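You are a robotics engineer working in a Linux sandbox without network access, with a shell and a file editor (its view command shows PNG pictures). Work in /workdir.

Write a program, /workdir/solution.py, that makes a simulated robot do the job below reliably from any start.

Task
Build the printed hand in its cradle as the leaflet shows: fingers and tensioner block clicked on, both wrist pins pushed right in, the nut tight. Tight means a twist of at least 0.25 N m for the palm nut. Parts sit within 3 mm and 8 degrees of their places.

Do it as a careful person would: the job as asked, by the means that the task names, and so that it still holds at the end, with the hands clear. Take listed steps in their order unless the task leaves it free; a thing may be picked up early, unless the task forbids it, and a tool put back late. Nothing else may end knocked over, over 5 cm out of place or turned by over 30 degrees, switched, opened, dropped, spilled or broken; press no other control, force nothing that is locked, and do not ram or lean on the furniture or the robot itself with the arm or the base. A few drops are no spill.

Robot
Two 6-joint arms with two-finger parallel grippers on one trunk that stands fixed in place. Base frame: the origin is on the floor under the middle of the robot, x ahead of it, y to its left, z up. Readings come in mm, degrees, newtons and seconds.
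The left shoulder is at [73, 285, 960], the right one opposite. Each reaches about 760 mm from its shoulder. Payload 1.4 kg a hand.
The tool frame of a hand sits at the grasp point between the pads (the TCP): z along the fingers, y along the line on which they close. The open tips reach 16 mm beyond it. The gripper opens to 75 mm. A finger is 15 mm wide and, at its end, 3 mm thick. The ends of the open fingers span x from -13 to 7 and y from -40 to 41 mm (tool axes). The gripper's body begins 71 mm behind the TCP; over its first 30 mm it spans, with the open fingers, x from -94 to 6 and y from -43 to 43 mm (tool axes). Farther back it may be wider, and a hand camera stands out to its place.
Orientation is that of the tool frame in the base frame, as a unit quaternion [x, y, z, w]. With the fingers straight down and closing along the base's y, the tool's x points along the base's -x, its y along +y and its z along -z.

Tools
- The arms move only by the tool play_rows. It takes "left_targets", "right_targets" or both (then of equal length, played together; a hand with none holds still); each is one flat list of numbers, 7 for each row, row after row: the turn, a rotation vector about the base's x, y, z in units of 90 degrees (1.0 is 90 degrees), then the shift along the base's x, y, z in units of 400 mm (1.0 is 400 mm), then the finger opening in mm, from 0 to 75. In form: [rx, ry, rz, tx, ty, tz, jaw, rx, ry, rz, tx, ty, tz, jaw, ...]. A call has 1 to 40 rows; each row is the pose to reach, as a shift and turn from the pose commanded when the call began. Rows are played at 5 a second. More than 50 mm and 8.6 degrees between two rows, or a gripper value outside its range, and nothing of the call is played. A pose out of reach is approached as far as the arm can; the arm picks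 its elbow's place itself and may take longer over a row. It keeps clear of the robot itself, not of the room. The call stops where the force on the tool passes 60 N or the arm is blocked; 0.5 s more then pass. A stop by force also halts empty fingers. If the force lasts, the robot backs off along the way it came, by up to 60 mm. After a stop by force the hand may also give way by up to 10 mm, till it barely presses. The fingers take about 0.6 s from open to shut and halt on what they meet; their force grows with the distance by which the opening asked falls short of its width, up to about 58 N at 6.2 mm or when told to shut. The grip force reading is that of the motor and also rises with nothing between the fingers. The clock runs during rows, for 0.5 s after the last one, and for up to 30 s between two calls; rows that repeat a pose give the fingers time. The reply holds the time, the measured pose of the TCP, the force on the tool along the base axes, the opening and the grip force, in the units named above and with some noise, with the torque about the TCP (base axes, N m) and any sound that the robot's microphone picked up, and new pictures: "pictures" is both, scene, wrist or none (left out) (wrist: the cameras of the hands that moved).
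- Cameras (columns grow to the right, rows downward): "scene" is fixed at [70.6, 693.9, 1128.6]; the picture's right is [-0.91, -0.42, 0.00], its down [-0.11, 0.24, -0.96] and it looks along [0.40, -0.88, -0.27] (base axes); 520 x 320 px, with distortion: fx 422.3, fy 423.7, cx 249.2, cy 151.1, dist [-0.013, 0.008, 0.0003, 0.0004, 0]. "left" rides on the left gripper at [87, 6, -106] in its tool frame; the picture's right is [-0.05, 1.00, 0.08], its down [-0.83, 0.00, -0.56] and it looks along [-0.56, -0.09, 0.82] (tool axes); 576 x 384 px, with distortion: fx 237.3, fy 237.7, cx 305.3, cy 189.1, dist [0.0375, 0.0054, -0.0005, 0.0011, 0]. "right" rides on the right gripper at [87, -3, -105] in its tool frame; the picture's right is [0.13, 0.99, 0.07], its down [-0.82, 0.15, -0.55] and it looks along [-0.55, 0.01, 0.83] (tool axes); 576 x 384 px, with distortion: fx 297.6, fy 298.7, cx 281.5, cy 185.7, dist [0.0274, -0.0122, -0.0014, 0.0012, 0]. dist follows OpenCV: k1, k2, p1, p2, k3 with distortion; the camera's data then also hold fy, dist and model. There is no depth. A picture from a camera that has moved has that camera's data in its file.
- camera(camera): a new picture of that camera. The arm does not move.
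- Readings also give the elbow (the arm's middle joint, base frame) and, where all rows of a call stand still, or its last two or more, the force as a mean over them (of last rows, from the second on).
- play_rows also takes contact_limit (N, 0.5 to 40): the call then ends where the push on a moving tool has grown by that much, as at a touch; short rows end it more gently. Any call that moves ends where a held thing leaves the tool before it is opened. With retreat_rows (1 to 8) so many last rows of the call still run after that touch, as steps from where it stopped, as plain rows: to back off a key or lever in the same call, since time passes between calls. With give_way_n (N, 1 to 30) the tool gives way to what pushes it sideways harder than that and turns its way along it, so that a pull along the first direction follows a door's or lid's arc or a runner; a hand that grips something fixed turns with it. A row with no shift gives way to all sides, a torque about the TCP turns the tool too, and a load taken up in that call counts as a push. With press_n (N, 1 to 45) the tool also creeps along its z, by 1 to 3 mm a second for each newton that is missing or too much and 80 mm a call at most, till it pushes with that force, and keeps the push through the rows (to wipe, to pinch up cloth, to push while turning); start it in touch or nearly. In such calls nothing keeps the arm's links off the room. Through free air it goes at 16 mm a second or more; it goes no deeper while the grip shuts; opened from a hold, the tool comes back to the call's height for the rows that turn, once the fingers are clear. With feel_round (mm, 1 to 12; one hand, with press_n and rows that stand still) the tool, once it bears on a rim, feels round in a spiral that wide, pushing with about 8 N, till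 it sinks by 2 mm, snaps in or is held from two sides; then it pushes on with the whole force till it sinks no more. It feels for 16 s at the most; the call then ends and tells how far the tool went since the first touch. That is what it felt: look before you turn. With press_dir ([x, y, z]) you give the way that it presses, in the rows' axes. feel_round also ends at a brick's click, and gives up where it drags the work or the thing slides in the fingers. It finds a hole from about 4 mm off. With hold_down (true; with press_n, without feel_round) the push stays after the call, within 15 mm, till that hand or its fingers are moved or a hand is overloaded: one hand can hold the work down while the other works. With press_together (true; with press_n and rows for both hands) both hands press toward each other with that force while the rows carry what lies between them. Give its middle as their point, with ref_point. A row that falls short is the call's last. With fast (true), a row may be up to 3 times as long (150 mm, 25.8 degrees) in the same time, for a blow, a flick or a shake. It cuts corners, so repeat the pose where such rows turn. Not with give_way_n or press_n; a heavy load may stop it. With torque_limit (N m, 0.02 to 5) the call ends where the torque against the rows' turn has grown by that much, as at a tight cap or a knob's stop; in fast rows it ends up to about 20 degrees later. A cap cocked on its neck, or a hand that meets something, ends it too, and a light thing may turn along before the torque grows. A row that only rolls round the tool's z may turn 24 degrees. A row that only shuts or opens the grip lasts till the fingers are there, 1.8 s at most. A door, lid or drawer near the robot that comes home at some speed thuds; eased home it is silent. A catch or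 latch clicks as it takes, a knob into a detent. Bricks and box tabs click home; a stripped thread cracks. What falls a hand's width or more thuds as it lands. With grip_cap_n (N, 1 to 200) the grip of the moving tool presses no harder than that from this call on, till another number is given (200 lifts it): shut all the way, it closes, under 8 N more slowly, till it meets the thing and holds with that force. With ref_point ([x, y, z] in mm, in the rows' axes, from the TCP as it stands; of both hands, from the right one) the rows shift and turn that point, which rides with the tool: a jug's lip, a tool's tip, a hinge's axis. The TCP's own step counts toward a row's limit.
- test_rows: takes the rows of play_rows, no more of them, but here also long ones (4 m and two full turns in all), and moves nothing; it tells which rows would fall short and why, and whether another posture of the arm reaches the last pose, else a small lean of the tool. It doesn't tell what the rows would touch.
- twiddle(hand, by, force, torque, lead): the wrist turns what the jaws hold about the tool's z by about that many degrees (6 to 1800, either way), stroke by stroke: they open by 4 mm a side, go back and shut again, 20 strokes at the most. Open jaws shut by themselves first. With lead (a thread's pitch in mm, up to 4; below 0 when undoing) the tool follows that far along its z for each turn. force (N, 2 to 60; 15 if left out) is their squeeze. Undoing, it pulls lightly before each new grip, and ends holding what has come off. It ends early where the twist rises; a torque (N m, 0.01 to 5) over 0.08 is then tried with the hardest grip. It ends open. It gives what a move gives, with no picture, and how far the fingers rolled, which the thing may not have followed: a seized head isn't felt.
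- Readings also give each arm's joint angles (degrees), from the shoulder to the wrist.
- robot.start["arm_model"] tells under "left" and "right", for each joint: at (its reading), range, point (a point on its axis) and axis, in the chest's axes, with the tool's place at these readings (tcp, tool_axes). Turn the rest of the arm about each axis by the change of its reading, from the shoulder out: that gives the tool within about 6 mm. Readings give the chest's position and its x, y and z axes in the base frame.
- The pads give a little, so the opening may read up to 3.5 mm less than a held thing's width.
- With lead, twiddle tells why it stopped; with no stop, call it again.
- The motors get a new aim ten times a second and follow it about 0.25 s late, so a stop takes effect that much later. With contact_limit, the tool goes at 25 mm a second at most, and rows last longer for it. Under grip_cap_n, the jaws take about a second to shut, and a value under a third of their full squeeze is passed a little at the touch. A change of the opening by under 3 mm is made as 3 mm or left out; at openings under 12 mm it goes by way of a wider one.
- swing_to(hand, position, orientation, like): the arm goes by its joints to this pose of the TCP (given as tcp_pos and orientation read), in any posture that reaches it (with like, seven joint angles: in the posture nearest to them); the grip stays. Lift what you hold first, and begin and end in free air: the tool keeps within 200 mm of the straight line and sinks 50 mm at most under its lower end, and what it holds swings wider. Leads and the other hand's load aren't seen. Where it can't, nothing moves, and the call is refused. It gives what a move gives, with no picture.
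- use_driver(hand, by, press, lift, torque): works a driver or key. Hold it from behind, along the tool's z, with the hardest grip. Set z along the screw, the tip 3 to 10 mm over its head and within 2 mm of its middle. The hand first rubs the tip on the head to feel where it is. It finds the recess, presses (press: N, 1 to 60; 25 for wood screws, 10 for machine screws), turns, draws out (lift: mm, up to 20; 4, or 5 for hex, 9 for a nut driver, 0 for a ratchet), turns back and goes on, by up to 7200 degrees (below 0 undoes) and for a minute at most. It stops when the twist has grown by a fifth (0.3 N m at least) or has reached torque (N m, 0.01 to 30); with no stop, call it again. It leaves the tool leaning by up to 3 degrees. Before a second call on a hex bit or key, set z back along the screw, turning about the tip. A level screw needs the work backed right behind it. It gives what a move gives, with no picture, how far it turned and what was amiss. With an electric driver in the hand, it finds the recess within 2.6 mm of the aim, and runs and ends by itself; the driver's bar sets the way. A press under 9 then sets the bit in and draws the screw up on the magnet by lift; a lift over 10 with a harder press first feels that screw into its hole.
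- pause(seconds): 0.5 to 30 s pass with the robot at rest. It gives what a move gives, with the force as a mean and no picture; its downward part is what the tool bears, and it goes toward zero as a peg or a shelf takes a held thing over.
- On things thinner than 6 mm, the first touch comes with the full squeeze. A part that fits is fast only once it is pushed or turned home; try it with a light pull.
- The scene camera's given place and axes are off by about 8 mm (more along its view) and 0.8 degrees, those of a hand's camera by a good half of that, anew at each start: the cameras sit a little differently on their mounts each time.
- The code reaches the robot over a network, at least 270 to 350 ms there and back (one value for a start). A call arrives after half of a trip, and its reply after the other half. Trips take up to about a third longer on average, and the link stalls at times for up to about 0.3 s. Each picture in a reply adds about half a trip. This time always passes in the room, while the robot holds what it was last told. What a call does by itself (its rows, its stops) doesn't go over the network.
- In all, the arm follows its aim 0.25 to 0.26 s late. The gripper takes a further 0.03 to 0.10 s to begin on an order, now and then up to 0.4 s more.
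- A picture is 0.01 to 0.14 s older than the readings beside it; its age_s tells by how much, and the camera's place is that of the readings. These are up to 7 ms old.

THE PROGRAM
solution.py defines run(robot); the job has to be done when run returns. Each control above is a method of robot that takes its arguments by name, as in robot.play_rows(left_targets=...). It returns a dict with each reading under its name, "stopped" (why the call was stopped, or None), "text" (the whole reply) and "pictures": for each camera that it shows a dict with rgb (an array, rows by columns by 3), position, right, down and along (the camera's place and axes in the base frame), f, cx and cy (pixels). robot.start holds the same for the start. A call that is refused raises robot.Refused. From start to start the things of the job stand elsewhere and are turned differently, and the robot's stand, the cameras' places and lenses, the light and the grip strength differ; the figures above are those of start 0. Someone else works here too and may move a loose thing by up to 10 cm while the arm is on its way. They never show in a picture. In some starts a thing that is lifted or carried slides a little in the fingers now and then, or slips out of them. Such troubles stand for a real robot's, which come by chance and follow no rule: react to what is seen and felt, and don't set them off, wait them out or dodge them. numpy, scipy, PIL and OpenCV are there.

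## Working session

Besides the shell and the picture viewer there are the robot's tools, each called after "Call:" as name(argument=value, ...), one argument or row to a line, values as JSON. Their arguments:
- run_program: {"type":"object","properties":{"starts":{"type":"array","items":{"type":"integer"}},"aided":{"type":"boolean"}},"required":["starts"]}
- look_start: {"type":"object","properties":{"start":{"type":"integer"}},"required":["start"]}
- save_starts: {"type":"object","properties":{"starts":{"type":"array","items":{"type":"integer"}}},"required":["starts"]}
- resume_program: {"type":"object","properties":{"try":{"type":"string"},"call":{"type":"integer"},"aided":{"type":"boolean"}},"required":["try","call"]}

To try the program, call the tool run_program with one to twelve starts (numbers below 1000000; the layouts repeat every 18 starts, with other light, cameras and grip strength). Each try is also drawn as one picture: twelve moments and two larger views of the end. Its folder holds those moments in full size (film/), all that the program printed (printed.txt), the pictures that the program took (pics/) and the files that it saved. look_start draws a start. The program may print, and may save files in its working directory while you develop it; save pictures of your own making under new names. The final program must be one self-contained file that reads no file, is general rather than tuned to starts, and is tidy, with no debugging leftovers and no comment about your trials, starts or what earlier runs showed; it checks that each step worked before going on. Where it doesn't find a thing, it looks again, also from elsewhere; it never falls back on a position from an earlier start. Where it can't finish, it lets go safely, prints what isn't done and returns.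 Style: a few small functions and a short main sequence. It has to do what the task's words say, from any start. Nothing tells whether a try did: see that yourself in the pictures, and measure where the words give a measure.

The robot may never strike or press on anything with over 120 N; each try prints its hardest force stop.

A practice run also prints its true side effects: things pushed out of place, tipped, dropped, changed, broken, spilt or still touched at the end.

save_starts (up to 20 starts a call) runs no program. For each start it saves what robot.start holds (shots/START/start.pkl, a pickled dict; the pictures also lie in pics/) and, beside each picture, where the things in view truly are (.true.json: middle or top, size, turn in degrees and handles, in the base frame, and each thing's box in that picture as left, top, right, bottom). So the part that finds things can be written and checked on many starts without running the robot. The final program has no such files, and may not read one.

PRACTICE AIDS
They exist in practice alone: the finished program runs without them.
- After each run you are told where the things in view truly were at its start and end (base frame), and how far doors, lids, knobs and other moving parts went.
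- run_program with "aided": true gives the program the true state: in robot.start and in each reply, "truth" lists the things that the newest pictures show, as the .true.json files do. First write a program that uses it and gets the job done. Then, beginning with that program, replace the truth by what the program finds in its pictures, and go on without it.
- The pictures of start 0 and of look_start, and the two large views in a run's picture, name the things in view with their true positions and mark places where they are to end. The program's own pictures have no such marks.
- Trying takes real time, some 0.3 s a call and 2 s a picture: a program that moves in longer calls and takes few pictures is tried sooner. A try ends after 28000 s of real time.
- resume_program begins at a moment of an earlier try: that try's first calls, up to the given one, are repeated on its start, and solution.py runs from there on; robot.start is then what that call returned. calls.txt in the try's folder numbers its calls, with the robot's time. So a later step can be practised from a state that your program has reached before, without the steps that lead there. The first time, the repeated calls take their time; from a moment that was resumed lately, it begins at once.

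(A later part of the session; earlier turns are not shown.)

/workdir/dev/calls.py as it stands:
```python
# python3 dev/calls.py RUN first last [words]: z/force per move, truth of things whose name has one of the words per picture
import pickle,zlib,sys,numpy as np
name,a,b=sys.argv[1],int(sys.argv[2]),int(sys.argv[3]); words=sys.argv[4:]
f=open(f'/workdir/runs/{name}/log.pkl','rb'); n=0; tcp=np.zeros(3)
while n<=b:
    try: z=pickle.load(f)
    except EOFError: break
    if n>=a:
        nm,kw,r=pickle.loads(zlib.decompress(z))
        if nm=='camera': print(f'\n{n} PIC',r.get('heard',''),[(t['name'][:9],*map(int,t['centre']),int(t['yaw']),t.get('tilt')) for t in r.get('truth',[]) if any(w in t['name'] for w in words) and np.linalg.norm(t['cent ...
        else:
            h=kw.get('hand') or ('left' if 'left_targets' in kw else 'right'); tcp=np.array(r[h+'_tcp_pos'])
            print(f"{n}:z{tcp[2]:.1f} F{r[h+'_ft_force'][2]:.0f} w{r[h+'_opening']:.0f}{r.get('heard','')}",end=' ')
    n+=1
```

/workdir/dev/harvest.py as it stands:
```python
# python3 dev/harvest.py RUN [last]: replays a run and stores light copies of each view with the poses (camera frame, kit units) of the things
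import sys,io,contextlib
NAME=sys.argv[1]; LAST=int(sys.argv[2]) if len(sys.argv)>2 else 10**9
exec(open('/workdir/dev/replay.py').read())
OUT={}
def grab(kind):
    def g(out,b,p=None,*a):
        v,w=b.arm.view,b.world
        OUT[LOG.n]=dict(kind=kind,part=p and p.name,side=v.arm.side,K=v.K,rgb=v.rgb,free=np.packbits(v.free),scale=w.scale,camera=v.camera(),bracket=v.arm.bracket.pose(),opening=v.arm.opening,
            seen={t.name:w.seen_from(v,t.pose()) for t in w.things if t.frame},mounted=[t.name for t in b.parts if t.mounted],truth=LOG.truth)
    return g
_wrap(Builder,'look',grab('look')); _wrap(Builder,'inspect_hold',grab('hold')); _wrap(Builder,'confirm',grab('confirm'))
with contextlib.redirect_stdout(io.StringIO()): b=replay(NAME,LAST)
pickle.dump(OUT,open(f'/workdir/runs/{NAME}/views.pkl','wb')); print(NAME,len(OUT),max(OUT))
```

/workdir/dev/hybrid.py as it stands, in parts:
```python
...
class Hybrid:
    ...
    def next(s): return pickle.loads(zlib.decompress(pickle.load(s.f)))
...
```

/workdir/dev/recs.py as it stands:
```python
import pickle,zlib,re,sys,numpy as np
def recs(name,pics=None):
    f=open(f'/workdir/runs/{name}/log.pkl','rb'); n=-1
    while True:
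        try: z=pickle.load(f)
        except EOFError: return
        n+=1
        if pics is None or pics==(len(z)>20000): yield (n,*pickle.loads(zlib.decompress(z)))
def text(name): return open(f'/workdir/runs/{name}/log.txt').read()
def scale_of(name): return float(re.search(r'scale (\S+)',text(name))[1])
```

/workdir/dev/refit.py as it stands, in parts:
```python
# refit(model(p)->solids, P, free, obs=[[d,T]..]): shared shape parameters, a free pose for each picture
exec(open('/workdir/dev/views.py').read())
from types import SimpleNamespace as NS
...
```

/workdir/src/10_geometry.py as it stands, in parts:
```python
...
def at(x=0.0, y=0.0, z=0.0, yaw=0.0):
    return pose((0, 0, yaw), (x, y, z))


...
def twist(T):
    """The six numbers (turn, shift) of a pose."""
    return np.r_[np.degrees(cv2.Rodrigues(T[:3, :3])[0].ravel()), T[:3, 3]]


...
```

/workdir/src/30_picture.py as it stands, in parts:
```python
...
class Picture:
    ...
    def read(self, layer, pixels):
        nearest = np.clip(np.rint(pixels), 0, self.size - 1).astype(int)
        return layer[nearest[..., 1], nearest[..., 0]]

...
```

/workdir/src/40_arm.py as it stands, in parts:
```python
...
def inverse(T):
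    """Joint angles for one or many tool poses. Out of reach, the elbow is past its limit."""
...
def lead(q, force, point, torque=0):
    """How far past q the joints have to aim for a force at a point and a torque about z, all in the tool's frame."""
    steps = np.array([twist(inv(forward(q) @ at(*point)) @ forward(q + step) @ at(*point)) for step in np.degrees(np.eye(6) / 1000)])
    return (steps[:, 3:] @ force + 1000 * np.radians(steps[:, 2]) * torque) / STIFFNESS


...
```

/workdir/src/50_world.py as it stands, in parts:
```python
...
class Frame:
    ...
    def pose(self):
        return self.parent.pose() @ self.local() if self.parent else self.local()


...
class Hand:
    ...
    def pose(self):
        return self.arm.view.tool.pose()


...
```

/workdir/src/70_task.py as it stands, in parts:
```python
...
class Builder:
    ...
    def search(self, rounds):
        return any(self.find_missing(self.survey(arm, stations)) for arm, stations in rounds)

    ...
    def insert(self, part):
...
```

```bash
cd /workdir && cat > dev/seg.sh <<'EOF'
#!/bin/bash
# dev/seg.sh RUN first last [grep -v pattern]: log lines of those calls
awk -v a=$2 -v b=$3 '{if (match($0,/#[0-9]+/)) n=substr($0,RSTART+1,RLENGTH-1)+0} n>=a && n<=b' /workdir/runs/$1/log.txt | grep -v "${4:-zzzz}" | sed 's/^ *//; s/; the commanded pose is now the measured one//; s/stopped in row/row/' | cut -c1-${W:-160}
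EOF
chmod +x dev/seg.sh; dev/seg.sh 021_start47 95 235 "confirm\|hold w"; python3 dev/calls.py 021_start47 160 200 link palm | cut -c1-330
```

```text
#108 LOWER green link [-0.2 0.1 -0.9 -0.1 -1.1 0.6] base [0.2 -0.4 0.5 1.5 0.3 0.4]
#109 play_rows F=[0.8, -0.3, 9.6] w=15.0 heard: snap
#109 press 12 [1 -0 10] [-0.10 0.09 0.02] [-0.0 0.5 -0.0 2.7 0.0 0.9] SNAP
#114 RESULT green link e=0.61 c=0.50 lat 2.4 ray -3.2 rot 0.8 [0.1 0.1 -0.8 0.4 -0.0 0.0] | true [-1.2 -1.1 -0.1] -96 0
#114 FAST green link True real=289
#114 t=60 PLAN yellow link at [476 -273 736 135 0] right cost 0 w 15 lean 12  relay [410 -78 736 -90 0]
#135 t=61 PLAN yellow link at [410 -78 736 -90 0] left cost 6 w 15 lean 30  
#171 LOWER yellow link [-0.5 -0.1 0.5 -0.5 -0.9 0.6] base [0.2 -0.3 0.1 1.1 0.9 0.6]
#172 press 12 [1 -1 11] [-0.19 -0.36 -0.02] [0.1 0.1 -0.0 2.6 -0.5 2.3] 
#173 press 22 [2 0 19] [-0.26 -0.69 -0.06] [0.0 1.2 0.1 6.4 -0.9 2.3] 
#174 press 32 [3 -0 24] [-0.27 -0.39 -0.05] [-0.3 2.0 -0.1 14.7 2.2 6.6] 
#175 play_rows F=[-1.0, 0.3, 2.9] w=15.0 row 4 (left hand): the arm was blocked
#176 press 42 [-3 0 1] [0.04 0.14 0.00] [0.2 -1.0 -0.4 -0.8 0.1 1.3] 
#181 RESULT yellow link e=0.73 c=0.63 lat 2.0 ray -4.1 rot 1.5 [-0.1 0.1 0.6 0.3 -0.3 0.0] | true [-1.3 -0.2 -0.9] -96 0
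#181 BRIDGE left [-52.2 47.6 2.5] [-21 60 46 60 -28 -54]
#188 press 12 [-1 -0 13] [-0.05 -0.11 0.04] [-0.4 1.3 0.9 5.2 4.6 -3.0] 
#189 press 12 [-2 -0 14] [-0.37 -0.34 -0.03] [-1.0 1.2 1.1 4.3 5.0 -2.6] 
#190 press 12 [1 -1 15] [-0.35 -0.38 0.05] [-1.0 1.0 1.3 4.3 5.5 -2.7] 
#191 press 22 [-2 1 23] [-0.51 -0.51 -0.03] [-1.2 1.5 1.5 7.5 7.3 -1.5] 
#192 press 22 [-4 1 24] [-0.63 -0.67 0.01] [-1.6 1.8 1.9 8.4 8.4 -1.4] 
#193 press 22 [-1 -0 22] [-0.68 -0.71 0.05] [-1.7 1.9 2.0 8.7 9.2 -1.4] 
#194 press 32 [-0 1 29] [-0.26 -0.47 -0.01] [-1.8 2.5 2.0 13.8 10.9 2.8] 
#195 press 32 [-2 0 29] [-0.41 -0.60 0.06] [-2.1 2.3 2.2 13.6 11.7 2.7] 
#196 press 32 [3 -2 28] [-0.75 -0.85 0.10] [-2.2 2.3 2.5 13.4 12.2 2.6] 
#197 play_rows F=[-2.3, 1.7, 3.8] w=67.5 row 4 (left hand): the arm was blocked (hand on something outside)
#198 press 42 [-2 0 1] [-0.05 -0.13 -0.04] [-0.6 -0.2 1.0 1.9 3.3 -3.8] 
#200 BRIDGE left [-52.1 47.6 2.5] [-21 61 44 61 -28 -54]
#205 press 12 [-5 2 14] [-0.16 -0.31 0.04] [-1.0 0.7 0.6 2.7 4.8 -1.1] 
#206 press 12 [-5 3 14] [-0.28 -0.37 -0.01] [-1.2 0.5 0.9 4.2 4.6 -1.6] 
#207 press 12 [1 -2 16] [-0.36 -0.34 0.05] [-1.2 0.4 0.8 2.2 6.1 -1.0] 
#208 press 22 [-1 0 23] [-0.33 -0.49 -0.02] [-1.6 1.0 1.1 6.4 8.0 0.1] 
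#209 press 22 [-3 1 23] [-0.59 -0.72 0.02] [-2.0 1.0 1.4 6.2 9.0 0.2] 
#210 press 22 [1 -1 21] [-0.63 -0.64 0.04] [-1.9 0.9 1.7 5.9 9.6 0.0] 
#211 press 32 [-4 2 31] [-0.61 -0.92 -0.06] [-2.3 2.0 1.8 11.9 10.5 4.0] 
#212 press 32 [-0 1 29] [-0.46 -0.64 0.06] [-2.2 1.7 2.0 11.6 11.4 4.0] 
#213 press 32 [-3 1 29] [-0.94 -1.05 0.05] [-2.3 1.6 2.5 12.3 11.5 3.4] 
#214 play_rows F=[-1.8, 1.6, 3.5] w=67.5 row 4 (left hand): the arm was blocked (hand on something outside)
#215 press 42 [5 -3 2] [-0.08 -0.02 0.04] [-1.0 -0.9 0.8 -0.5 3.8 -3.0] 
yellow link: it did not click
#220 t=64 PLAN yellow link at [572 129 756 -9 0] left cost 14 w 15 lean 24  
160:z783.0 F-0 w15 161:z783.1 F-1 w15 162:z788.8 F-2 w15 163:z789.6 F0 w15 164:z778.0 F-0 w15 165:z779.9 F-4 w15 166:z787.9 F-2 w15 167:z782.2 F-0 w15 168:z780.0 F1 w15 169:z780.7 F0 w15 170:z770.8 F1 w15 
171 PIC  [('printed p', 526, 157, 774, -96, 0), ('finger li', 591, 125, 764, -96, 0), ('finger li', 577, 99, 764, -97, 0)]
172:z767.5 F11 w15 173:z765.9 F19 w15 174:z758.2 F24 w15 175:z769.1 F3 w15 176:z769.8 F1 w15 177:z773.1 F-0 w15 178:z773.2 F0 w21 179:z830.3 F-2 w21 180:z832.9 F-0 w74 
181 PIC  [('printed p', 526, 157, 773, -96, 0), ('finger li', 591, 125, 764, -96, 0), ('finger li', 577, 99, 764, -97, 0)]
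182:z833.2 F0 w68 183:z820.4 F-0 w68 
184 PIC  [('printed p', 526, 157, 773, -96, 0), ('finger li', 591, 125, 764, -96, 0), ('finger li', 577, 99, 764, -97, 0)]
185:z792.0 F2 w68 186:z792.1 F-1 w68 187:z794.1 F-1 w68 188:z785.4 F13 w68 189:z785.6 F14 w68 190:z785.7 F15 w68 191:z783.1 F23 w68 192:z782.8 F24 w67 193:z782.7 F22 w68 194:z776.5 F29 w67 195:z776.8 F29 w67 196:z777.0 F28 w68 197:z787.0 F4 w68 198:z787.7 F1 w68 199:z789.2 F1 w68 200:z832.6 F-1 w68 
```

```bash
cd /workdir && cat > dev/rel.py <<'EOF'
# python3 dev/rel.py RUN a b: per picture, the true poses of things on the cradle (only those that changed)
import sys; sys.path.insert(0,'/workdir/dev')
from recs import *
name,a,b=sys.argv[1],int(sys.argv[2]),int(sys.argv[3]); c=np.array(re.search(r'level \S+ \[(\S+) (\S+) (\S+)',text(name)).groups(),float); seen=set()
for n,nm,kw,r in recs(name,True):
    if n>b: break
    if n<a: continue
    now={(t['name'].split()[-1],*map(int,t['centre']),int(t['yaw']),t.get('tilt')) for t in r.get('truth',[]) if np.linalg.norm(t['centre']-c)<170 and c[2]-14<t['centre'][2]<c[2]+60}
    if now-seen: print(n,*['%s %d %d %d/%d/%s;'%t for t in sorted(now-seen)])
    seen={s for s in seen if not any(s[0]==t[0] and np.linalg.norm(np.subtract(s[1:4],t[1:4]))<12 for t in now)}|now
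EOF
python3 dev/rel.py 021_start38 700 1070; dev/seg.sh 021_start38 712 790 "confirm\|hold w" | cut -c1-110; dev/seg.sh 021_start38 1035 1066 "confirm\|hold w" | cut -c1-110
```

```text
705 bar 360 -467 754/103/0; link 377 -286 774/-93/0; link 416 -394 774/-93/0; link 427 -316 774/-93/0; link 428 -368 774/-94/0; link 432 -342 774/-94/0; palm 366 -342 783/-93/0; tip 197 -332 756/-137/0; tip 444 -400 774/-93/0; tip 463 -373 775/-95/2;
712 link 378 -287 774/-94/0; link 416 -395 774/-93/0; link 427 -317 774/-94/0; link 428 -370 774/-94/0; link 432 -343 774/-95/0; palm 366 -342 783/-94/0; pin 439 -226 755/-110/90; tip 444 -402 774/-93/0; tip 463 -374 774/-95/0;
734 link 379 -287 774/-94/0; link 428 -317 774/-94/0; link 433 -343 774/-95/0; tip 444 -402 774/-94/0; tip 464 -375 774/-95/0; tip 470 -343 789/-95/1;
746 link 378 -287 774/-94/0; link 427 -317 774/-94/0; link 432 -344 774/-95/0; palm 366 -343 783/-94/0; tip 463 -375 774/-95/0; tip 471 -345 775/-96/1;
759 link 428 -317 774/-94/0; link 432 -343 774/-95/0; palm 366 -342 783/-94/0; tip 471 -345 775/-95/0;
790 link 379 -287 774/-94/0; link 428 -369 774/-94/0; link 433 -343 774/-95/0; tip 464 -374 774/-95/0; tip 471 -344 775/-94/0;
816 link 428 -370 774/-94/0; tip 463 -375 774/-95/0; tip 471 -345 775/-94/0;
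834 link 415 -396 774/-94/0; link 428 -371 774/-95/0; link 428 -318 774/-95/0; link 433 -344 774/-95/0; tip 443 -403 774/-94/0; tip 463 -376 774/-96/0;
840 tip 470 -345 792/-96/1;
847 tip 470 -346 775/-96/2;
860 link 415 -395 774/-94/0; link 428 -370 774/-95/0; link 432 -344 774/-95/0; tip 471 -346 775/-96/0;
890 link 378 -287 774/-94/0; link 416 -395 774/-93/0; link 428 -370 774/-94/0; link 428 -317 774/-94/0; tip 444 -402 774/-94/0; tip 463 -375 774/-95/0; tip 470 -345 775/-96/0;
917 link 379 -287 774/-94/0; link 433 -343 774/-95/0; tip 464 -375 774/-95/0; tip 471 -345 775/-95/0;
927 link 378 -287 774/-93/0; link 417 -394 774/-93/0; link 428 -369 774/-94/0; link 428 -317 774/-93/0; link 433 -343 774/-94/0; palm 366 -342 783/-93/0; tip 445 -401 774/-93/0; tip 464 -374 774/-95/0;
932 tip 470 -343 790/-95/1;
940 link 416 -394 774/-93/0; link 427 -316 774/-93/0; link 432 -343 774/-94/0; tip 444 -401 774/-93/0; tip 463 -373 774/-95/0; tip 470 -344 775/-95/2;
953 link 377 -287 774/-93/0; link 432 -342 774/-94/0; tip 470 -344 775/-95/0;
981 link 378 -287 774/-93/0; link 432 -343 774/-94/0;
1005 link 432 -342 774/-94/0; tip 445 -401 774/-93/0; tip 464 -373 774/-95/0; tip 471 -343 775/-94/0;
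1014 link 378 -287 774/-94/0; link 427 -316 774/-94/0; link 432 -343 774/-94/0; palm 366 -342 783/-94/0; tip 444 -401 774/-93/0; tip 463 -374 774/-95/0;
1019 tip 468 -344 790/-95/1;
1029 link 427 -317 774/-94/0; palm 366 -342 783/-93/0; tip 471 -344 777/-95/2;
1041 link 416 -395 774/-93/0; link 428 -370 774/-94/0; link 432 -343 774/-95/0; palm 366 -342 783/-94/0; tip 444 -402 774/-94/0; tip 463 -375 774/-95/0; tip 470 -345 775/-95/0;
1068 link 428 -369 774/-94/0; link 432 -343 774/-94/0; palm 365 -342 783/-93/0; tip 444 -401 774/-93/0; tip 463 -374 774/-95/0; tip 470 -344 774/-94/0;
#712 RESULT yellow tip e=0.61 c=0.65 lat 1.5 ray -1.6 rot 0.7 [0.0 0.1 -0.2 0.3 0.1 0.0] | true [-1.0 1.3 1.2]
#712 FAST yellow tip True real=1190
#712 t=115 PLAN orange tip at [371 -543 747 -93 2] right cost 2 w 14 lean 12  
#746 LOWER orange tip [-0.2 0.3 -0.3 -0.1 -0.1 0.9] base [-0.2 0.4 -0.8 0.2 0.3 0.4]
#747 press 12 [1 -1 14] [-0.02 -0.10 -0.01] [0.1 0.1 -0.0 0.5 0.3 1.0] 
#748 press 22 [1 -1 21] [0.02 -0.19 0.03] [0.2 0.2 -0.0 2.1 0.7 2.2] 
#749 press 32 [2 -0 27] [0.00 -0.30 -0.04] [0.1 1.5 -0.0 7.5 0.8 6.2] 
#750 press 42 [1 -1 35] [-0.04 -0.40 0.03] [0.2 1.8 -0.1 9.1 1.0 6.3] 
#751 press 52 [0 -0 46] [-0.02 -0.46 -0.03] [0.1 2.1 -0.1 10.9 1.0 7.0] 
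#752 press 60 [2 -2 52] [0.02 -0.53 0.02] [0.1 2.3 -0.2 11.8 1.4 7.0] 
#753 play_rows F=[-1.1, 0.1, 3.2] w=13.9 row 4 (right hand): the force on the tool passed its limit at 60 N (t
#754 press 67 [0 0 2] [0.03 0.00 -0.01] [0.3 -0.6 -0.1 -0.5 -0.1 -0.3] 
#759 RESULT orange tip e=0.63 c=0.51 lat 2.3 ray -0.4 rot 0.6 [-0.0 0.1 -0.5 0.9 -0.3 0.0] | true [-0.9 0.2 1.
#759 BRIDGE right [-74.1 -0.6 -0.4] [-10 36 87 58 8 82]
#769 press 12 [1 -1 16] [0.03 -0.20 -0.05] [1.0 -0.1 -0.3 -0.7 -3.1 -1.5] 
#770 press 12 [1 -1 13] [0.04 0.00 0.01] [0.8 -0.1 -0.5 -0.3 -3.4 -1.8] 
#771 press 12 [4 -2 15] [0.05 0.02 0.03] [0.9 0.0 -0.6 -0.1 -3.9 -1.6] 
#772 press 22 [1 -1 25] [0.02 -0.04 -0.02] [1.4 0.0 -0.6 0.7 -5.8 0.1] 
#773 press 22 [1 -0 23] [-0.01 -0.23 -0.02] [1.8 0.1 -0.5 -0.3 -7.3 0.4] 
#774 press 22 [4 -1 21] [0.07 -0.13 -0.07] [2.0 0.1 -0.7 0.9 -8.4 0.1] 
#775 press 32 [2 -1 28] [0.06 0.03 -0.01] [2.1 0.1 -0.6 0.9 -8.4 4.2] 
#776 press 32 [6 -1 30] [0.09 0.33 0.01] [2.4 0.1 -0.9 2.1 -10.3 3.8] 
#777 press 32 [7 -0 29] [0.03 -0.14 -0.11] [2.8 -0.0 -0.8 0.7 -11.2 4.1] 
#778 press 42 [4 -1 38] [0.07 0.04 -0.08] [2.4 0.1 -0.8 1.1 -9.3 4.7] 
#779 press 42 [7 -0 38] [0.05 0.06 -0.04] [3.0 -0.0 -1.0 2.2 -11.6 4.5] 
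#780 press 42 [6 -1 39] [0.12 -0.20 -0.05] [3.2 0.1 -1.0 2.2 -12.6 4.6] 
#781 press 52 [4 -1 48] [0.06 0.29 -0.09] [2.6 -0.1 -0.8 1.1 -10.2 5.4] 
#782 press 52 [7 -2 49] [0.13 0.19 -0.07] [3.2 0.1 -1.0 1.9 -12.7 5.2] 
#783 play_rows F=[2.5, -0.4, 3.9] w=71.6 row 4 (right hand): the arm was blocked (hand on something outside)
#784 press 52 [2 -0 3] [0.00 -0.11 -0.05] [0.7 0.3 -0.4 0.7 -2.1 -3.0] 
#786 BRIDGE right [-74.1 -0.6 -0.3] [-4 35 87 60 -10 -91]
#1035 play_rows F=[-0.6, -1.2, 3.8] w=13.9 row 4 (right hand): the arm was blocked (hand on something outside)
#1036 press 60 [3 -0 2] [0.03 -0.14 -0.01] [0.1 -0.6 -0.0 -0.5 -0.1 1.8] 
#1041 RESULT orange tip e=0.67 c=0.46 lat 1.7 ray -1.9 rot 2.5 [-0.2 0.1 -0.0 0.8 -0.4 0.0] | true [-1.5 0.7 2
#1041 BRIDGE right [-74.1 -0.6 -0.3] [-10 36 86 59 8 83]
#1049 press 12 [2 -1 17] [0.05 -0.08 0.01] [1.1 -0.5 -0.1 -0.6 -4.6 -1.3] 
#1050 press 12 [2 0 18] [0.01 -0.08 -0.03] [1.2 -0.4 -0.2 -0.6 -5.1 -1.2] 
#1051 press 12 [0 -0 18] [0.01 -0.13 -0.04] [1.5 -0.2 -0.3 -0.5 -6.2 -1.2] 
#1052 press 22 [0 0 25] [-0.02 -0.11 -0.12] [1.9 -0.3 -0.1 -1.1 -8.1 1.1] 
#1053 press 22 [2 -0 24] [-0.01 -0.20 -0.09] [2.0 -0.3 -0.3 -0.1 -8.4 0.8] 
#1054 press 22 [5 -0 24] [0.00 -0.16 -0.12] [2.4 -0.3 -0.4 -0.3 -10.2 0.6] 
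#1055 press 32 [1 0 31] [0.00 0.03 -0.16] [2.4 -0.2 -0.4 0.7 -10.0 4.5] 
#1056 press 32 [2 -0 29] [0.09 -0.38 -0.06] [3.1 -0.2 -0.5 0.9 -12.1 4.4] 
#1057 press 32 [6 -3 30] [0.07 -0.21 -0.13] [3.2 -0.3 -0.5 1.1 -13.1 4.2] 
#1058 press 42 [2 -0 38] [0.01 0.25 -0.15] [2.8 -0.4 -0.4 0.5 -11.0 5.1] 
#1059 press 42 [8 -1 39] [0.03 0.02 -0.11] [3.2 -0.4 -0.5 0.5 -13.2 5.2] 
#1060 press 42 [6 -1 39] [0.07 -0.68 -0.13] [3.4 -0.4 -0.7 0.9 -14.1 4.8] 
#1061 press 52 [2 -1 47] [0.12 0.19 -0.10] [3.0 -0.5 -0.5 0.8 -12.0 5.9] 
#1062 press 52 [8 -2 51] [0.05 -0.17 -0.08] [3.5 -0.6 -0.7 0.9 -14.2 5.3] 
#1063 play_rows F=[1.8, -0.4, 4.8] w=71.0 heard: snap | row 4 (right hand): the arm was blocked (hand on somet
#1064 press 52 [-3 1 1] [-0.06 -0.03 0.01] [1.2 -0.3 -0.1 -1.4 -4.3 -2.2] SNAP
#1066 FAST orange tip True real=1879
#1066 t=156 PLAN red tip at [201 -534 747 -132 1] right cost 2 w 14 lean 12  
```

```bash
cd /workdir && cat > dev/snaps.py <<'EOF'
import sys,re,glob
for f in sorted(sum([glob.glob(f'/workdir/runs/{a}*/log.txt') for a in sys.argv[1:]],[])):
    out=[];low=None;F=0
    for l in open(f):
        if m:=re.search(r'LOWER (\w)\w* (link|tip|block) \[(.*?)\]',l):
            v=m[3].split(); low=f'{m[1]}{m[2][0]}(p{v[1]} x{v[3]} y{v[4]} z{v[5]})'; F=4; s=False
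        if low and (m:=re.search(r'press \d+ \[\S+ \S+ (\S+)\]',l)): F=max(F,int(m[1]))
        if 'heard' in l and 'snap' in l: s=True; last=int(re.search(r'#(\d+)',l)[1])
        if low and 'RESULT' in l: out.append(f'{low}{F}'+('' if s or F==4 else 'NO')); low=None
    if out: print(f.split('/')[-2],*out)
EOF
python3 dev/snaps.py 019 021
```

```text
019_start18 gl(p-0.3 x-0.0 y-0.7 z3.1)49NO yl(p-0.7 x0.3 y-0.4 z1.6)25 ol(p-0.6 x-0.3 y0.2 z1.2)19 rl(p-0.7 x0.4 y-0.1 z0.8)26 pl(p-0.6 x0.2 y0.3 z0.9)17 gt(p-0.5 x0.1 y0.0 z1.4)23 yt(p0.2 x-0.6 y-0.2 z1.2)19 ot(p-0.6 x-0.2 y-0.1 z0.6)12 rt(p-0.3 x0.4 y-0.3 z0.3)18
021_start38 gl(p-0.8 x0.1 y-0.2 z4.1)50 yl(p-0.1 x-0.3 y-0.2 z1.2)4 ol(p0.1 x-0.7 y0.4 z0.8)4 rl(p0.0 x0.1 y0.3 z0.3)4 pl(p-0.5 x0.2 y0.3 z3.5)33 gt(p0.3 x0.3 y0.3 z0.7)18 yt(p-0.7 x0.4 y0.1 z0.4)19 ot(p0.3 x-0.1 y-0.1 z0.9)52NO ot(p-0.2 x-0.0 y-0.1 z0.5)54NO ot(p-0.2 x0.1 y0.1 z0.4)55NO ot(p-0.3 x0.5 y-0.1 z2.0)43NO rt(p-0.4 x0.3 y-0.1 z1.9)25 tb(p0.5 x-1.3 y-0.3 z2.3)26
021_start39 gl(p-0.1 x0.8 y-0.3 z0.2)52NO yl(p-0.0 x0.3 y-0.2 z1.1)21 ol(p-0.0 x0.6 y0.1 z0.7)11 rl(p-0.3 x0.3 y0.1 z1.2)11 pl(p-0.3 x0.3 y-0.2 z0.7)26 gt(p-0.1 x1.1 y0.4 z-0.2)27 ot(p0.1 x-0.2 y0.1 z0.7)52NO ot(p-0.3 x1.0 y-0.1 z-0.4)52NO ot(p-0.3 x0.9 y-0.0 z-0.3)54NO rt(p0.3 x0.2 y-0.0 z1.2)45 pt(p-0.2 x0.7 y0.2 z1.1)35 tb(p-0.0 x-1.0 y0.2 z1.9)4
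021_start45 gl(p-1.2 x0.2 y-0.9 z1.7)52NO yl(p0.0 x-0.2 y-0.3 z1.6)13 ol(p-0.5 x0.2 y0.0 z1.4)12 rl(p-0.3 x-0.1 y0.1 z1.4)14 pl(p-0.4 x0.3 y0.2 z2.4)51 gt(p-0.1 x0.9 y0.4 z2.4)23 yt(p-0.5 x0.5 y0.5 z0.4)13 ot(p-0.2 x-0.0 y0.1 z0.7)19 rt(p-0.2 x0.9 y-0.2 z0.5)18 pt(p-0.1 x0.4 y0.3 z1.0)20 tb(p-0.5 x0.2 y-0.1 z1.5)11
021_start47 gl(p0.1 x-0.1 y-1.1 z0.6)10 yl(p-0.1 x-0.5 y-0.9 z0.6)24NO yl(p-0.1 x0.5 y-0.5 z0.4)30NO yl(p-0.3 x0.1 y-0.9 z0.7)28NO yl(p-0.4 x0.5 y-0.4 z0.3)27NO
021_start48 gl(p-0.6 x-0.4 y-0.8 z1.5)29NO yl(p0.3 x-2.2 y-1.0 z2.6)12 ol(p0.1 x-1.5 y-0.3 z2.2)12 rl(p-0.2 x-1.6 y0.0 z2.9)18 pl(p-0.0 x0.3 y0.3 z1.5)11 gt(p0.6 x-1.5 y-0.3 z1.7)24 yt(p-0.0 x-1.0 y0.2 z0.9)12 ot(p0.8 x-2.0 y-0.2 z2.9)19 rt(p-0.3 x-0.0 y-0.5 z0.5)21 pt(p0.1 x-0.1 y-0.1 z1.2)19
021_start51 gl(p-0.7 x1.1 y-0.8 z0.8)37NO yl(p-0.5 x1.0 y-0.1 z1.1)54NO ol(p-0.3 x-0.0 y-0.2 z1.3)22 rl(p-0.7 x-0.0 y0.4 z1.4)32 pl(p-0.4 x-0.2 y0.6 z2.0)46 gt(p-0.9 x2.4 y0.2 z-3.4)56NO gt(p-0.2 x-0.5 y0.5 z-0.8)49NO gt(p-0.4 x0.7 y-0.5 z-1.3)48NO gt(p-0.2 x0.2 y-0.4 z-0.7)46NO gt(p-0.1 x0.3 y0.6 z-1.0)55NO ot(p-0.4 x-0.0 y-0.2 z0.5)21 rt(p-0.6 x0.5 y-0.3 z0.2)14 pt(p-0.0 x0.3 y-0.1 z1.0)17 tb(p-0.6 x0.1 y0.3 z1.7)21
```

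```bash
cd /workdir
cat dev/hybrid.py; grep BRIDGE runs/021_start51/log.txt | head -4; grep BRIDGE runs/021_start39/log.txt | head -3; python3 - <<'EOF'
exec(open('/workdir/dev/views.py').read()); import sys; sys.path.insert(0,'/workdir/dev')
from recs import *
for n,nm,k,r in recs('021_start47',False):
    if n==175: print(r['text'][-900:]); break
EOF
```

```text
class Stop(BaseException): pass
class Hybrid:
    def __init__(s, robot, name, last):
        s.robot, s.Refused, s.f, s.n, s.last, s.live = robot, robot.Refused, open(f'/workdir/runs/{name}/log.pkl', 'rb'), 0, last, False
        s.start = s.next()[2]
    def next(s): return pickle.loads(zlib.decompress(pickle.load(s.f)))
    def __getattr__(s, name):
        def call(**kw):
            if s.live: return getattr(s.robot, name)(**kw)
            s.n += 1
            if s.n > s.last: s.live = True; raise Stop()
            nm, k, r = s.next(); assert nm == name
            return r
        return call
_run0, _runlog = _run, run
def _run(robot):
    try: _run0(robot)
    except Stop: print('LIVE'); experiment(B)
def run(robot): _runlog(Hybrid(robot, *RESUME))
def snap(b, arm, *words):
    arm.photograph(); print('   PIC', LOG.n, [(t['name'][:9], *map(int, t['centre']), int(t['yaw']), t.get('tilt')) for t in LOG.truth if any(w in t['name'] for w in words) and norm(t['centre'] - arm.tool()[:3, 3]) < 110])
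  #153 BRIDGE right [-52.3 53.1 2.7] [1 39 83 57 -4 -28]
  #241 BRIDGE right [-55.6 50.8 2.7] [5 40 81 59 -5 -36]
  #609 BRIDGE right [-75.7 5.0 1.4] [-2 41 79 65 -7 -72]
  #633 BRIDGE right [-75.8 5.0 1.5] [-1 41 78 65 -7 -72]
  #159 BRIDGE right [-47.9 55.3 2.4] [-9 34 93 48 -7 -37]
  #837 BRIDGE right [-73.9 -0.5 0.1] [-10 38 87 57 8 78]
  #868 BRIDGE right [-73.9 -0.5 0.1] [-10 37 87 56 8 78]
t: 306.8
left_tcp_pos: [587.6, 129.5, 769.1]
left_orientation: [0.086, 0.967, -0.019, 0.238]
left_ft_force: [-1.0, 0.3, 2.9]
left_wrist_torque: [0.09, 0.36, -0.04]
left_opening: 15.0
left_gripper_force: 58.2
left_joint angles: [18.6, 59.7, 0.0, 65.2, 27.9, 94.2, 7.4]
left_elbow: [295.1, 221.0, 1093.1]
right_tcp_pos: [164.8, -589.6, 947.5]
right_orientation: [0.577, 0.816, -0.012, 0.013]
right_ft_force: [0.3, -1.2, -0.1]
right_wrist_torque: [-0.03, 0.01, 0.01]
right_opening: 26.9
right_gripper_force: 0.2
right_joint angles: [-70.0, 15.9, 0.0, 93.4, 68.6, 90.3, 0.5]
right_elbow: [91.9, -387.2, 1214.1]
left joints allow a turn about the tool's z of: [130.0, -110.0]
chest position: [-0.1, 0.2, 959.8]
chest axes: [[1.0, 0.0001, 0.0001], [-0.0001, 1.0, 0.0], [-0.0001, 0.0, 1.0]]
stops so far: 1
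stopped in row 4 (left hand): the arm was blocked; the commanded pose is now the measured one
```

```bash
cd /workdir && cat > dev/cmdtrack.py <<'EOF'
exec(open('/workdir/dev/views.py').read()); import sys; sys.path.insert(0,'/workdir/dev')
from recs import *
def P(r,h):
    T=at(*r[h+'_tcp_pos']); T[:3,:3]=Rotation.from_quat(r[h+'_orientation']).as_matrix(); return T
FOOT={'left':at(60,300,960),'right':at(60,-300,960)}
def moves(name):
    """yields n, hand, commanded pose, measured before, measured after, reply, kwargs"""
    start=next(recs(name))[3]; C={h:P(start,h) for h in FOOT}; M=dict(C)
    for n,nm,k,r in recs(name,False):
        if nm=='swing_to':
            h=k['hand']; C[h]=at(*k['position']); C[h][:3,:3]=Rotation.from_quat(k['orientation']).as_matrix()
        elif nm=='play_rows':
            h='left' if 'left_targets' in k else 'right'; row=np.array(k[h+'_targets'][-7:]); T=pose(row[:3]*90)@C[h]; T[:3,3]=C[h][:3,3]+row[3:6]*400; C[h]=T
            yield n,h,T,M[h],P(r,h),r,k
        M[h]=P(r,h)
EOF
cat > /tmp/t8.py <<'EOF'
exec(open('/workdir/dev/cmdtrack.py').read())
ok=[];bl=[]
for s in (38,39,45,47,48,51):
    Fp=0
    for n,h,C,M0,M1,r,k in moves(f'021_start{s}'):
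        b='blocked' in (r['stopped'] or ''); M=M0 if b else M1; F=norm(r[h+'_ft_force'])
        dq=inverse(inv(FOOT[h])@C)-inverse(inv(FOOT[h])@M); t=twist(inv(M)@C); row=[s,n,norm(t[3:]),norm(t[:3]),*dq,Fp if b else F,norm((M-FOOT[h])[:2,3])]
        if b: bl.append(row)
        elif F>25 and not r['stopped']: ok.append(row)
        Fp=F
ok,bl=np.array(ok),np.array(bl)
print('ok max',abs(ok).max(0)); print(ok[np.argsort(-ok[:,2])[:3]]); print(ok[np.argsort(-ok[:,3])[:3]]); print('blocked',len(bl)); print(bl[np.argsort(bl[:,2])][[0,1,2,3,6,10,15,20,25,30,-1]])
EOF
python3 /tmp/t8.py
```

```text
ok max [  51.  1674.   211.4   33.6    1.9   17.6    9.5   12.7   10.4    3.6   56.6  543.4]
[[ 45.  144.  211.4  31.9   0.2  17.6   9.5   4.8  -0.   -0.1  52.4 477.2]
 [ 47.  479.  200.6  33.5   0.2  14.3   8.2   9.3  10.4  -0.   39.1 513.4]
 [ 47.  456.  195.6  33.    0.2  14.    7.8   9.6   9.9   0.1  37.2 514.1]]
[[ 38.  907.  164.   33.6   0.1  13.3   9.   10.3  -6.    1.9  46.4 360.6]
 [ 47.  479.  200.6  33.5   0.2  14.3   8.2   9.3  10.4  -0.   39.1 513.4]
 [ 47.  456.  195.6  33.    0.2  14.    7.8   9.6   9.9   0.1  37.2 514.1]]
blocked 45
[[  51.  1031.   156.7   32.2   -0.4   14.5    8.4    7.8   -8.3    1.4   50.7  361.9]
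 [  51.  1006.   158.4   31.8    0.    14.2    9.1    7.1   -7.2    2.1   48.8  365.8]
 [  51.   945.   158.7   32.1    0.    14.2    9.1    7.3   -8.     1.9   49.4  364.9]
 [  51.   729.   158.8   32.     0.1   14.1    9.2    7.5   -6.4    2.2   49.8  364.9]
 [  51.   920.   159.1   32.4   -0.2   14.3    9.     7.6   -7.8    2.3   49.2  364.3]
 [  39.  1051.   163.6   33.2   -0.1   13.2    8.6    9.9    8.1   -2.4   46.6  359. ]
 [  38.   974.   168.2   34.4   -0.    13.1    9.5   10.8   -5.9    1.8   47.7  362.7]
 [  38.   783.   170.2   34.6    0.1   13.6    9.6   10.4    6.8   -1.8   49.1  365.1]
 [  51.   703.   185.9   30.3    0.1   16.8    9.1    4.4   -1.4    0.6   49.3  409.5]
 [  47.   389.   196.5   32.3    0.1   14.5    8.     8.7    9.7   -0.9   29.   509.8]
 [  48.  1129.   288.9   95.    17.3   21.4  -21.4  -56.4    1.9   69.5    7.5  741. ]]
```

```bash
cd /workdir
grep -h -B1 "pop" runs/021_start{45,51}/log.txt | cut -c1-130; dev/seg.sh 021_start51 205 241 "confirm\|hold w" | cut -c1-130 | head -12; dev/seg.sh 021_start38 450 595 "confirm\|press" | cut -c1-140 | awk '/LOWER/||NR<7'; python3 dev/rel.py 021_start38 460 595 | cut -c1-200 | head -12
```

```text
      #464 press 60 [1 1 2] [-0.04 0.22 -0.02] [0.8 -0.2 -0.3 0.2 -0.2 -0.7] SNAP
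    #465 play_rows F=[-4.2, -0.9, 9.2] w=13.9 heard: pop
--
      #230 press 22 [-2 1 23] [0.06 -0.38 0.01] [0.1 0.5 0.3 1.8 -1.1 -0.4] 
    #231 play_rows F=[0.2, 0.1, 31.2] w=16.0 heard: pop
#228 LOWER yellow link [-0.1 -0.5 -0.5 1.0 -0.1 1.1] base [0.1 -0.1 0.3 0.3 -0.1 0.3]
#229 press 12 [-2 1 14] [0.07 -0.10 0.00] [0.1 0.2 0.2 0.8 -0.7 -0.3] 
#230 press 22 [-2 1 23] [0.06 -0.38 0.01] [0.1 0.5 0.3 1.8 -1.1 -0.4] 
#231 play_rows F=[0.2, 0.1, 31.2] w=16.0 heard: pop
#231 press 32 [0 0 31] [0.11 -0.65 -0.05] [0.0 1.6 0.4 8.3 -0.8 4.3] POP
#232 press 42 [-1 0 37] [0.12 -0.40 0.00] [0.1 1.8 0.3 9.4 -1.6 3.9] POP
#233 press 52 [-1 -0 48] [0.17 -1.08 -0.07] [-0.1 2.2 0.2 11.0 -1.4 3.4] POP
#234 press 60 [1 0 54] [0.21 -1.07 -0.02] [-0.1 2.4 0.2 12.1 -1.3 3.0] POP
#235 play_rows F=[0.5, -1.0, 2.8] w=16.0 row 4 (right hand): the force on the tool passed its limit at 62 N (the readings are from
#236 press 67 [2 -1 2] [0.01 -0.07 -0.01] [-0.2 -0.3 0.2 -0.1 0.3 0.1] POP
#241 RESULT yellow link e=0.57 c=0.68 lat 2.9 ray -3.2 rot 0.4 [-0.0 -0.0 -0.4 1.4 -0.2 0.1] | true [-1.0 -1.8 -0.3] -91 0
#241 BRIDGE right [-55.6 50.8 2.7] [5 40 81 59 -5 -36]
#450 RESULT red link e=0.56 c=0.52 lat 2.6 ray 0.4 rot 2.2 [0.1 -0.1 -0.3 0.6 0.3 0.0] | true [-0.2 0.8 0.5] -95 0
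#450 FAST red link True real=804
#450 t=81 PLAN purple link at [223 37 747 -25 0] right cost 4 w 14 lean -0  
#465 hold w=14.0 e=0.65 c=0.41 lat 0.8 ray -1.6 rot 1.1 [-0.9 0.1 -0.2 -0.8 -0.2 0.7] | true [3.2 -1.7 -0.0] -161 0
#467 hold w=14.0 e=0.57 c=0.60 lat 0.0 ray -0.7 rot 0.4 [-0.8 -0.2 -0.0 -0.8 -0.1 0.6] | true [1.1 1.3 0.2] -95 1
#473 hold w=14.0 e=0.57 c=0.58 lat 0.2 ray -1.4 rot 1.3 [-1.2 -0.0 -0.1 -0.7 -0.1 0.5] | true [1.7 1.9 0.8] -94 2
#479 LOWER purple link [0.1 0.1 -0.7 -1.1 0.8 9.8] base [-0.1 -0.3 -0.2 0.1 -0.4 0.3]
#492 LOWER purple link [0.3 -0.4 -0.4 -1.5 0.3 10.6] base [-0.1 -0.3 0.5 0.3 -0.1 0.3]
#510 LOWER purple link [-0.3 -0.6 0.0 -0.1 1.0 8.8] base [-0.0 -0.2 0.9 0.4 -0.1 0.3]
#518 LOWER purple link [0.1 -0.6 0.3 -1.6 0.5 11.1] base [-0.1 -0.2 0.8 0.3 -0.3 0.4]
#532 LOWER purple link [-0.1 0.1 -0.1 -0.3 -1.9 13.2] base [0.1 -0.3 0.8 0.3 -0.2 0.3]
#545 LOWER purple link [0.3 -0.1 -0.1 -0.4 0.8 9.2] base [-0.1 -0.2 0.9 0.4 -0.2 0.3]
#586 LOWER purple link [-0.1 -0.5 -0.0 0.2 0.3 3.5] base [-0.2 0.0 0.9 0.4 -0.2 0.5]
465 bar 360 -467 754/103/0; link 415 -395 774/-94/0; link 428 -370 774/-95/0; link 428 -318 774/-95/0; link 433 -344 774/-95/0; palm 366 -342 783/-94/0; pin 439 -226 755/-110/90; tip 197 -332 756/-137
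473 link 379 -288 790/-94/2; link 415 -396 774/-94/0; link 428 -371 774/-95/0; link 433 -344 774/-96/0; palm 366 -342 783/-95/0;
479 link 377 -288 783/-94/2; link 416 -395 775/-93/0; link 427 -317 774/-94/0; link 428 -370 775/-94/0; link 432 -344 774/-95/0; palm 366 -343 783/-94/0;
481 link 377 -288 784/-94/2; link 416 -395 774/-93/0; link 427 -317 775/-94/0; link 428 -370 774/-94/0;
484 link 374 -289 790/-94/2; link 416 -394 774/-92/0; link 427 -316 774/-93/0; link 428 -369 774/-93/0; link 432 -342 774/-94/0; palm 366 -342 783/-93/0;
492 link 376 -288 784/-93/2; link 416 -394 775/-92/0; link 428 -369 775/-93/0;
494 link 376 -288 786/-93/2; link 416 -394 774/-92/0; link 428 -369 774/-93/0;
496 link 374 -287 789/-93/3;
510 link 376 -286 782/-93/3; link 417 -393 774/-92/0; link 427 -315 774/-93/0; link 428 -368 774/-93/0; link 432 -342 774/-93/0;
512 link 377 -286 790/-92/3; link 432 -341 774/-93/0; palm 366 -342 783/-92/0;
518 link 376 -288 784/-92/3; link 417 -394 775/-92/0; link 427 -316 774/-93/0; link 428 -368 775/-93/0; link 432 -342 774/-94/0; palm 366 -342 783/-93/0;
520 link 377 -288 789/-92/3; link 417 -394 774/-92/0; link 428 -368 774/-93/0;
```

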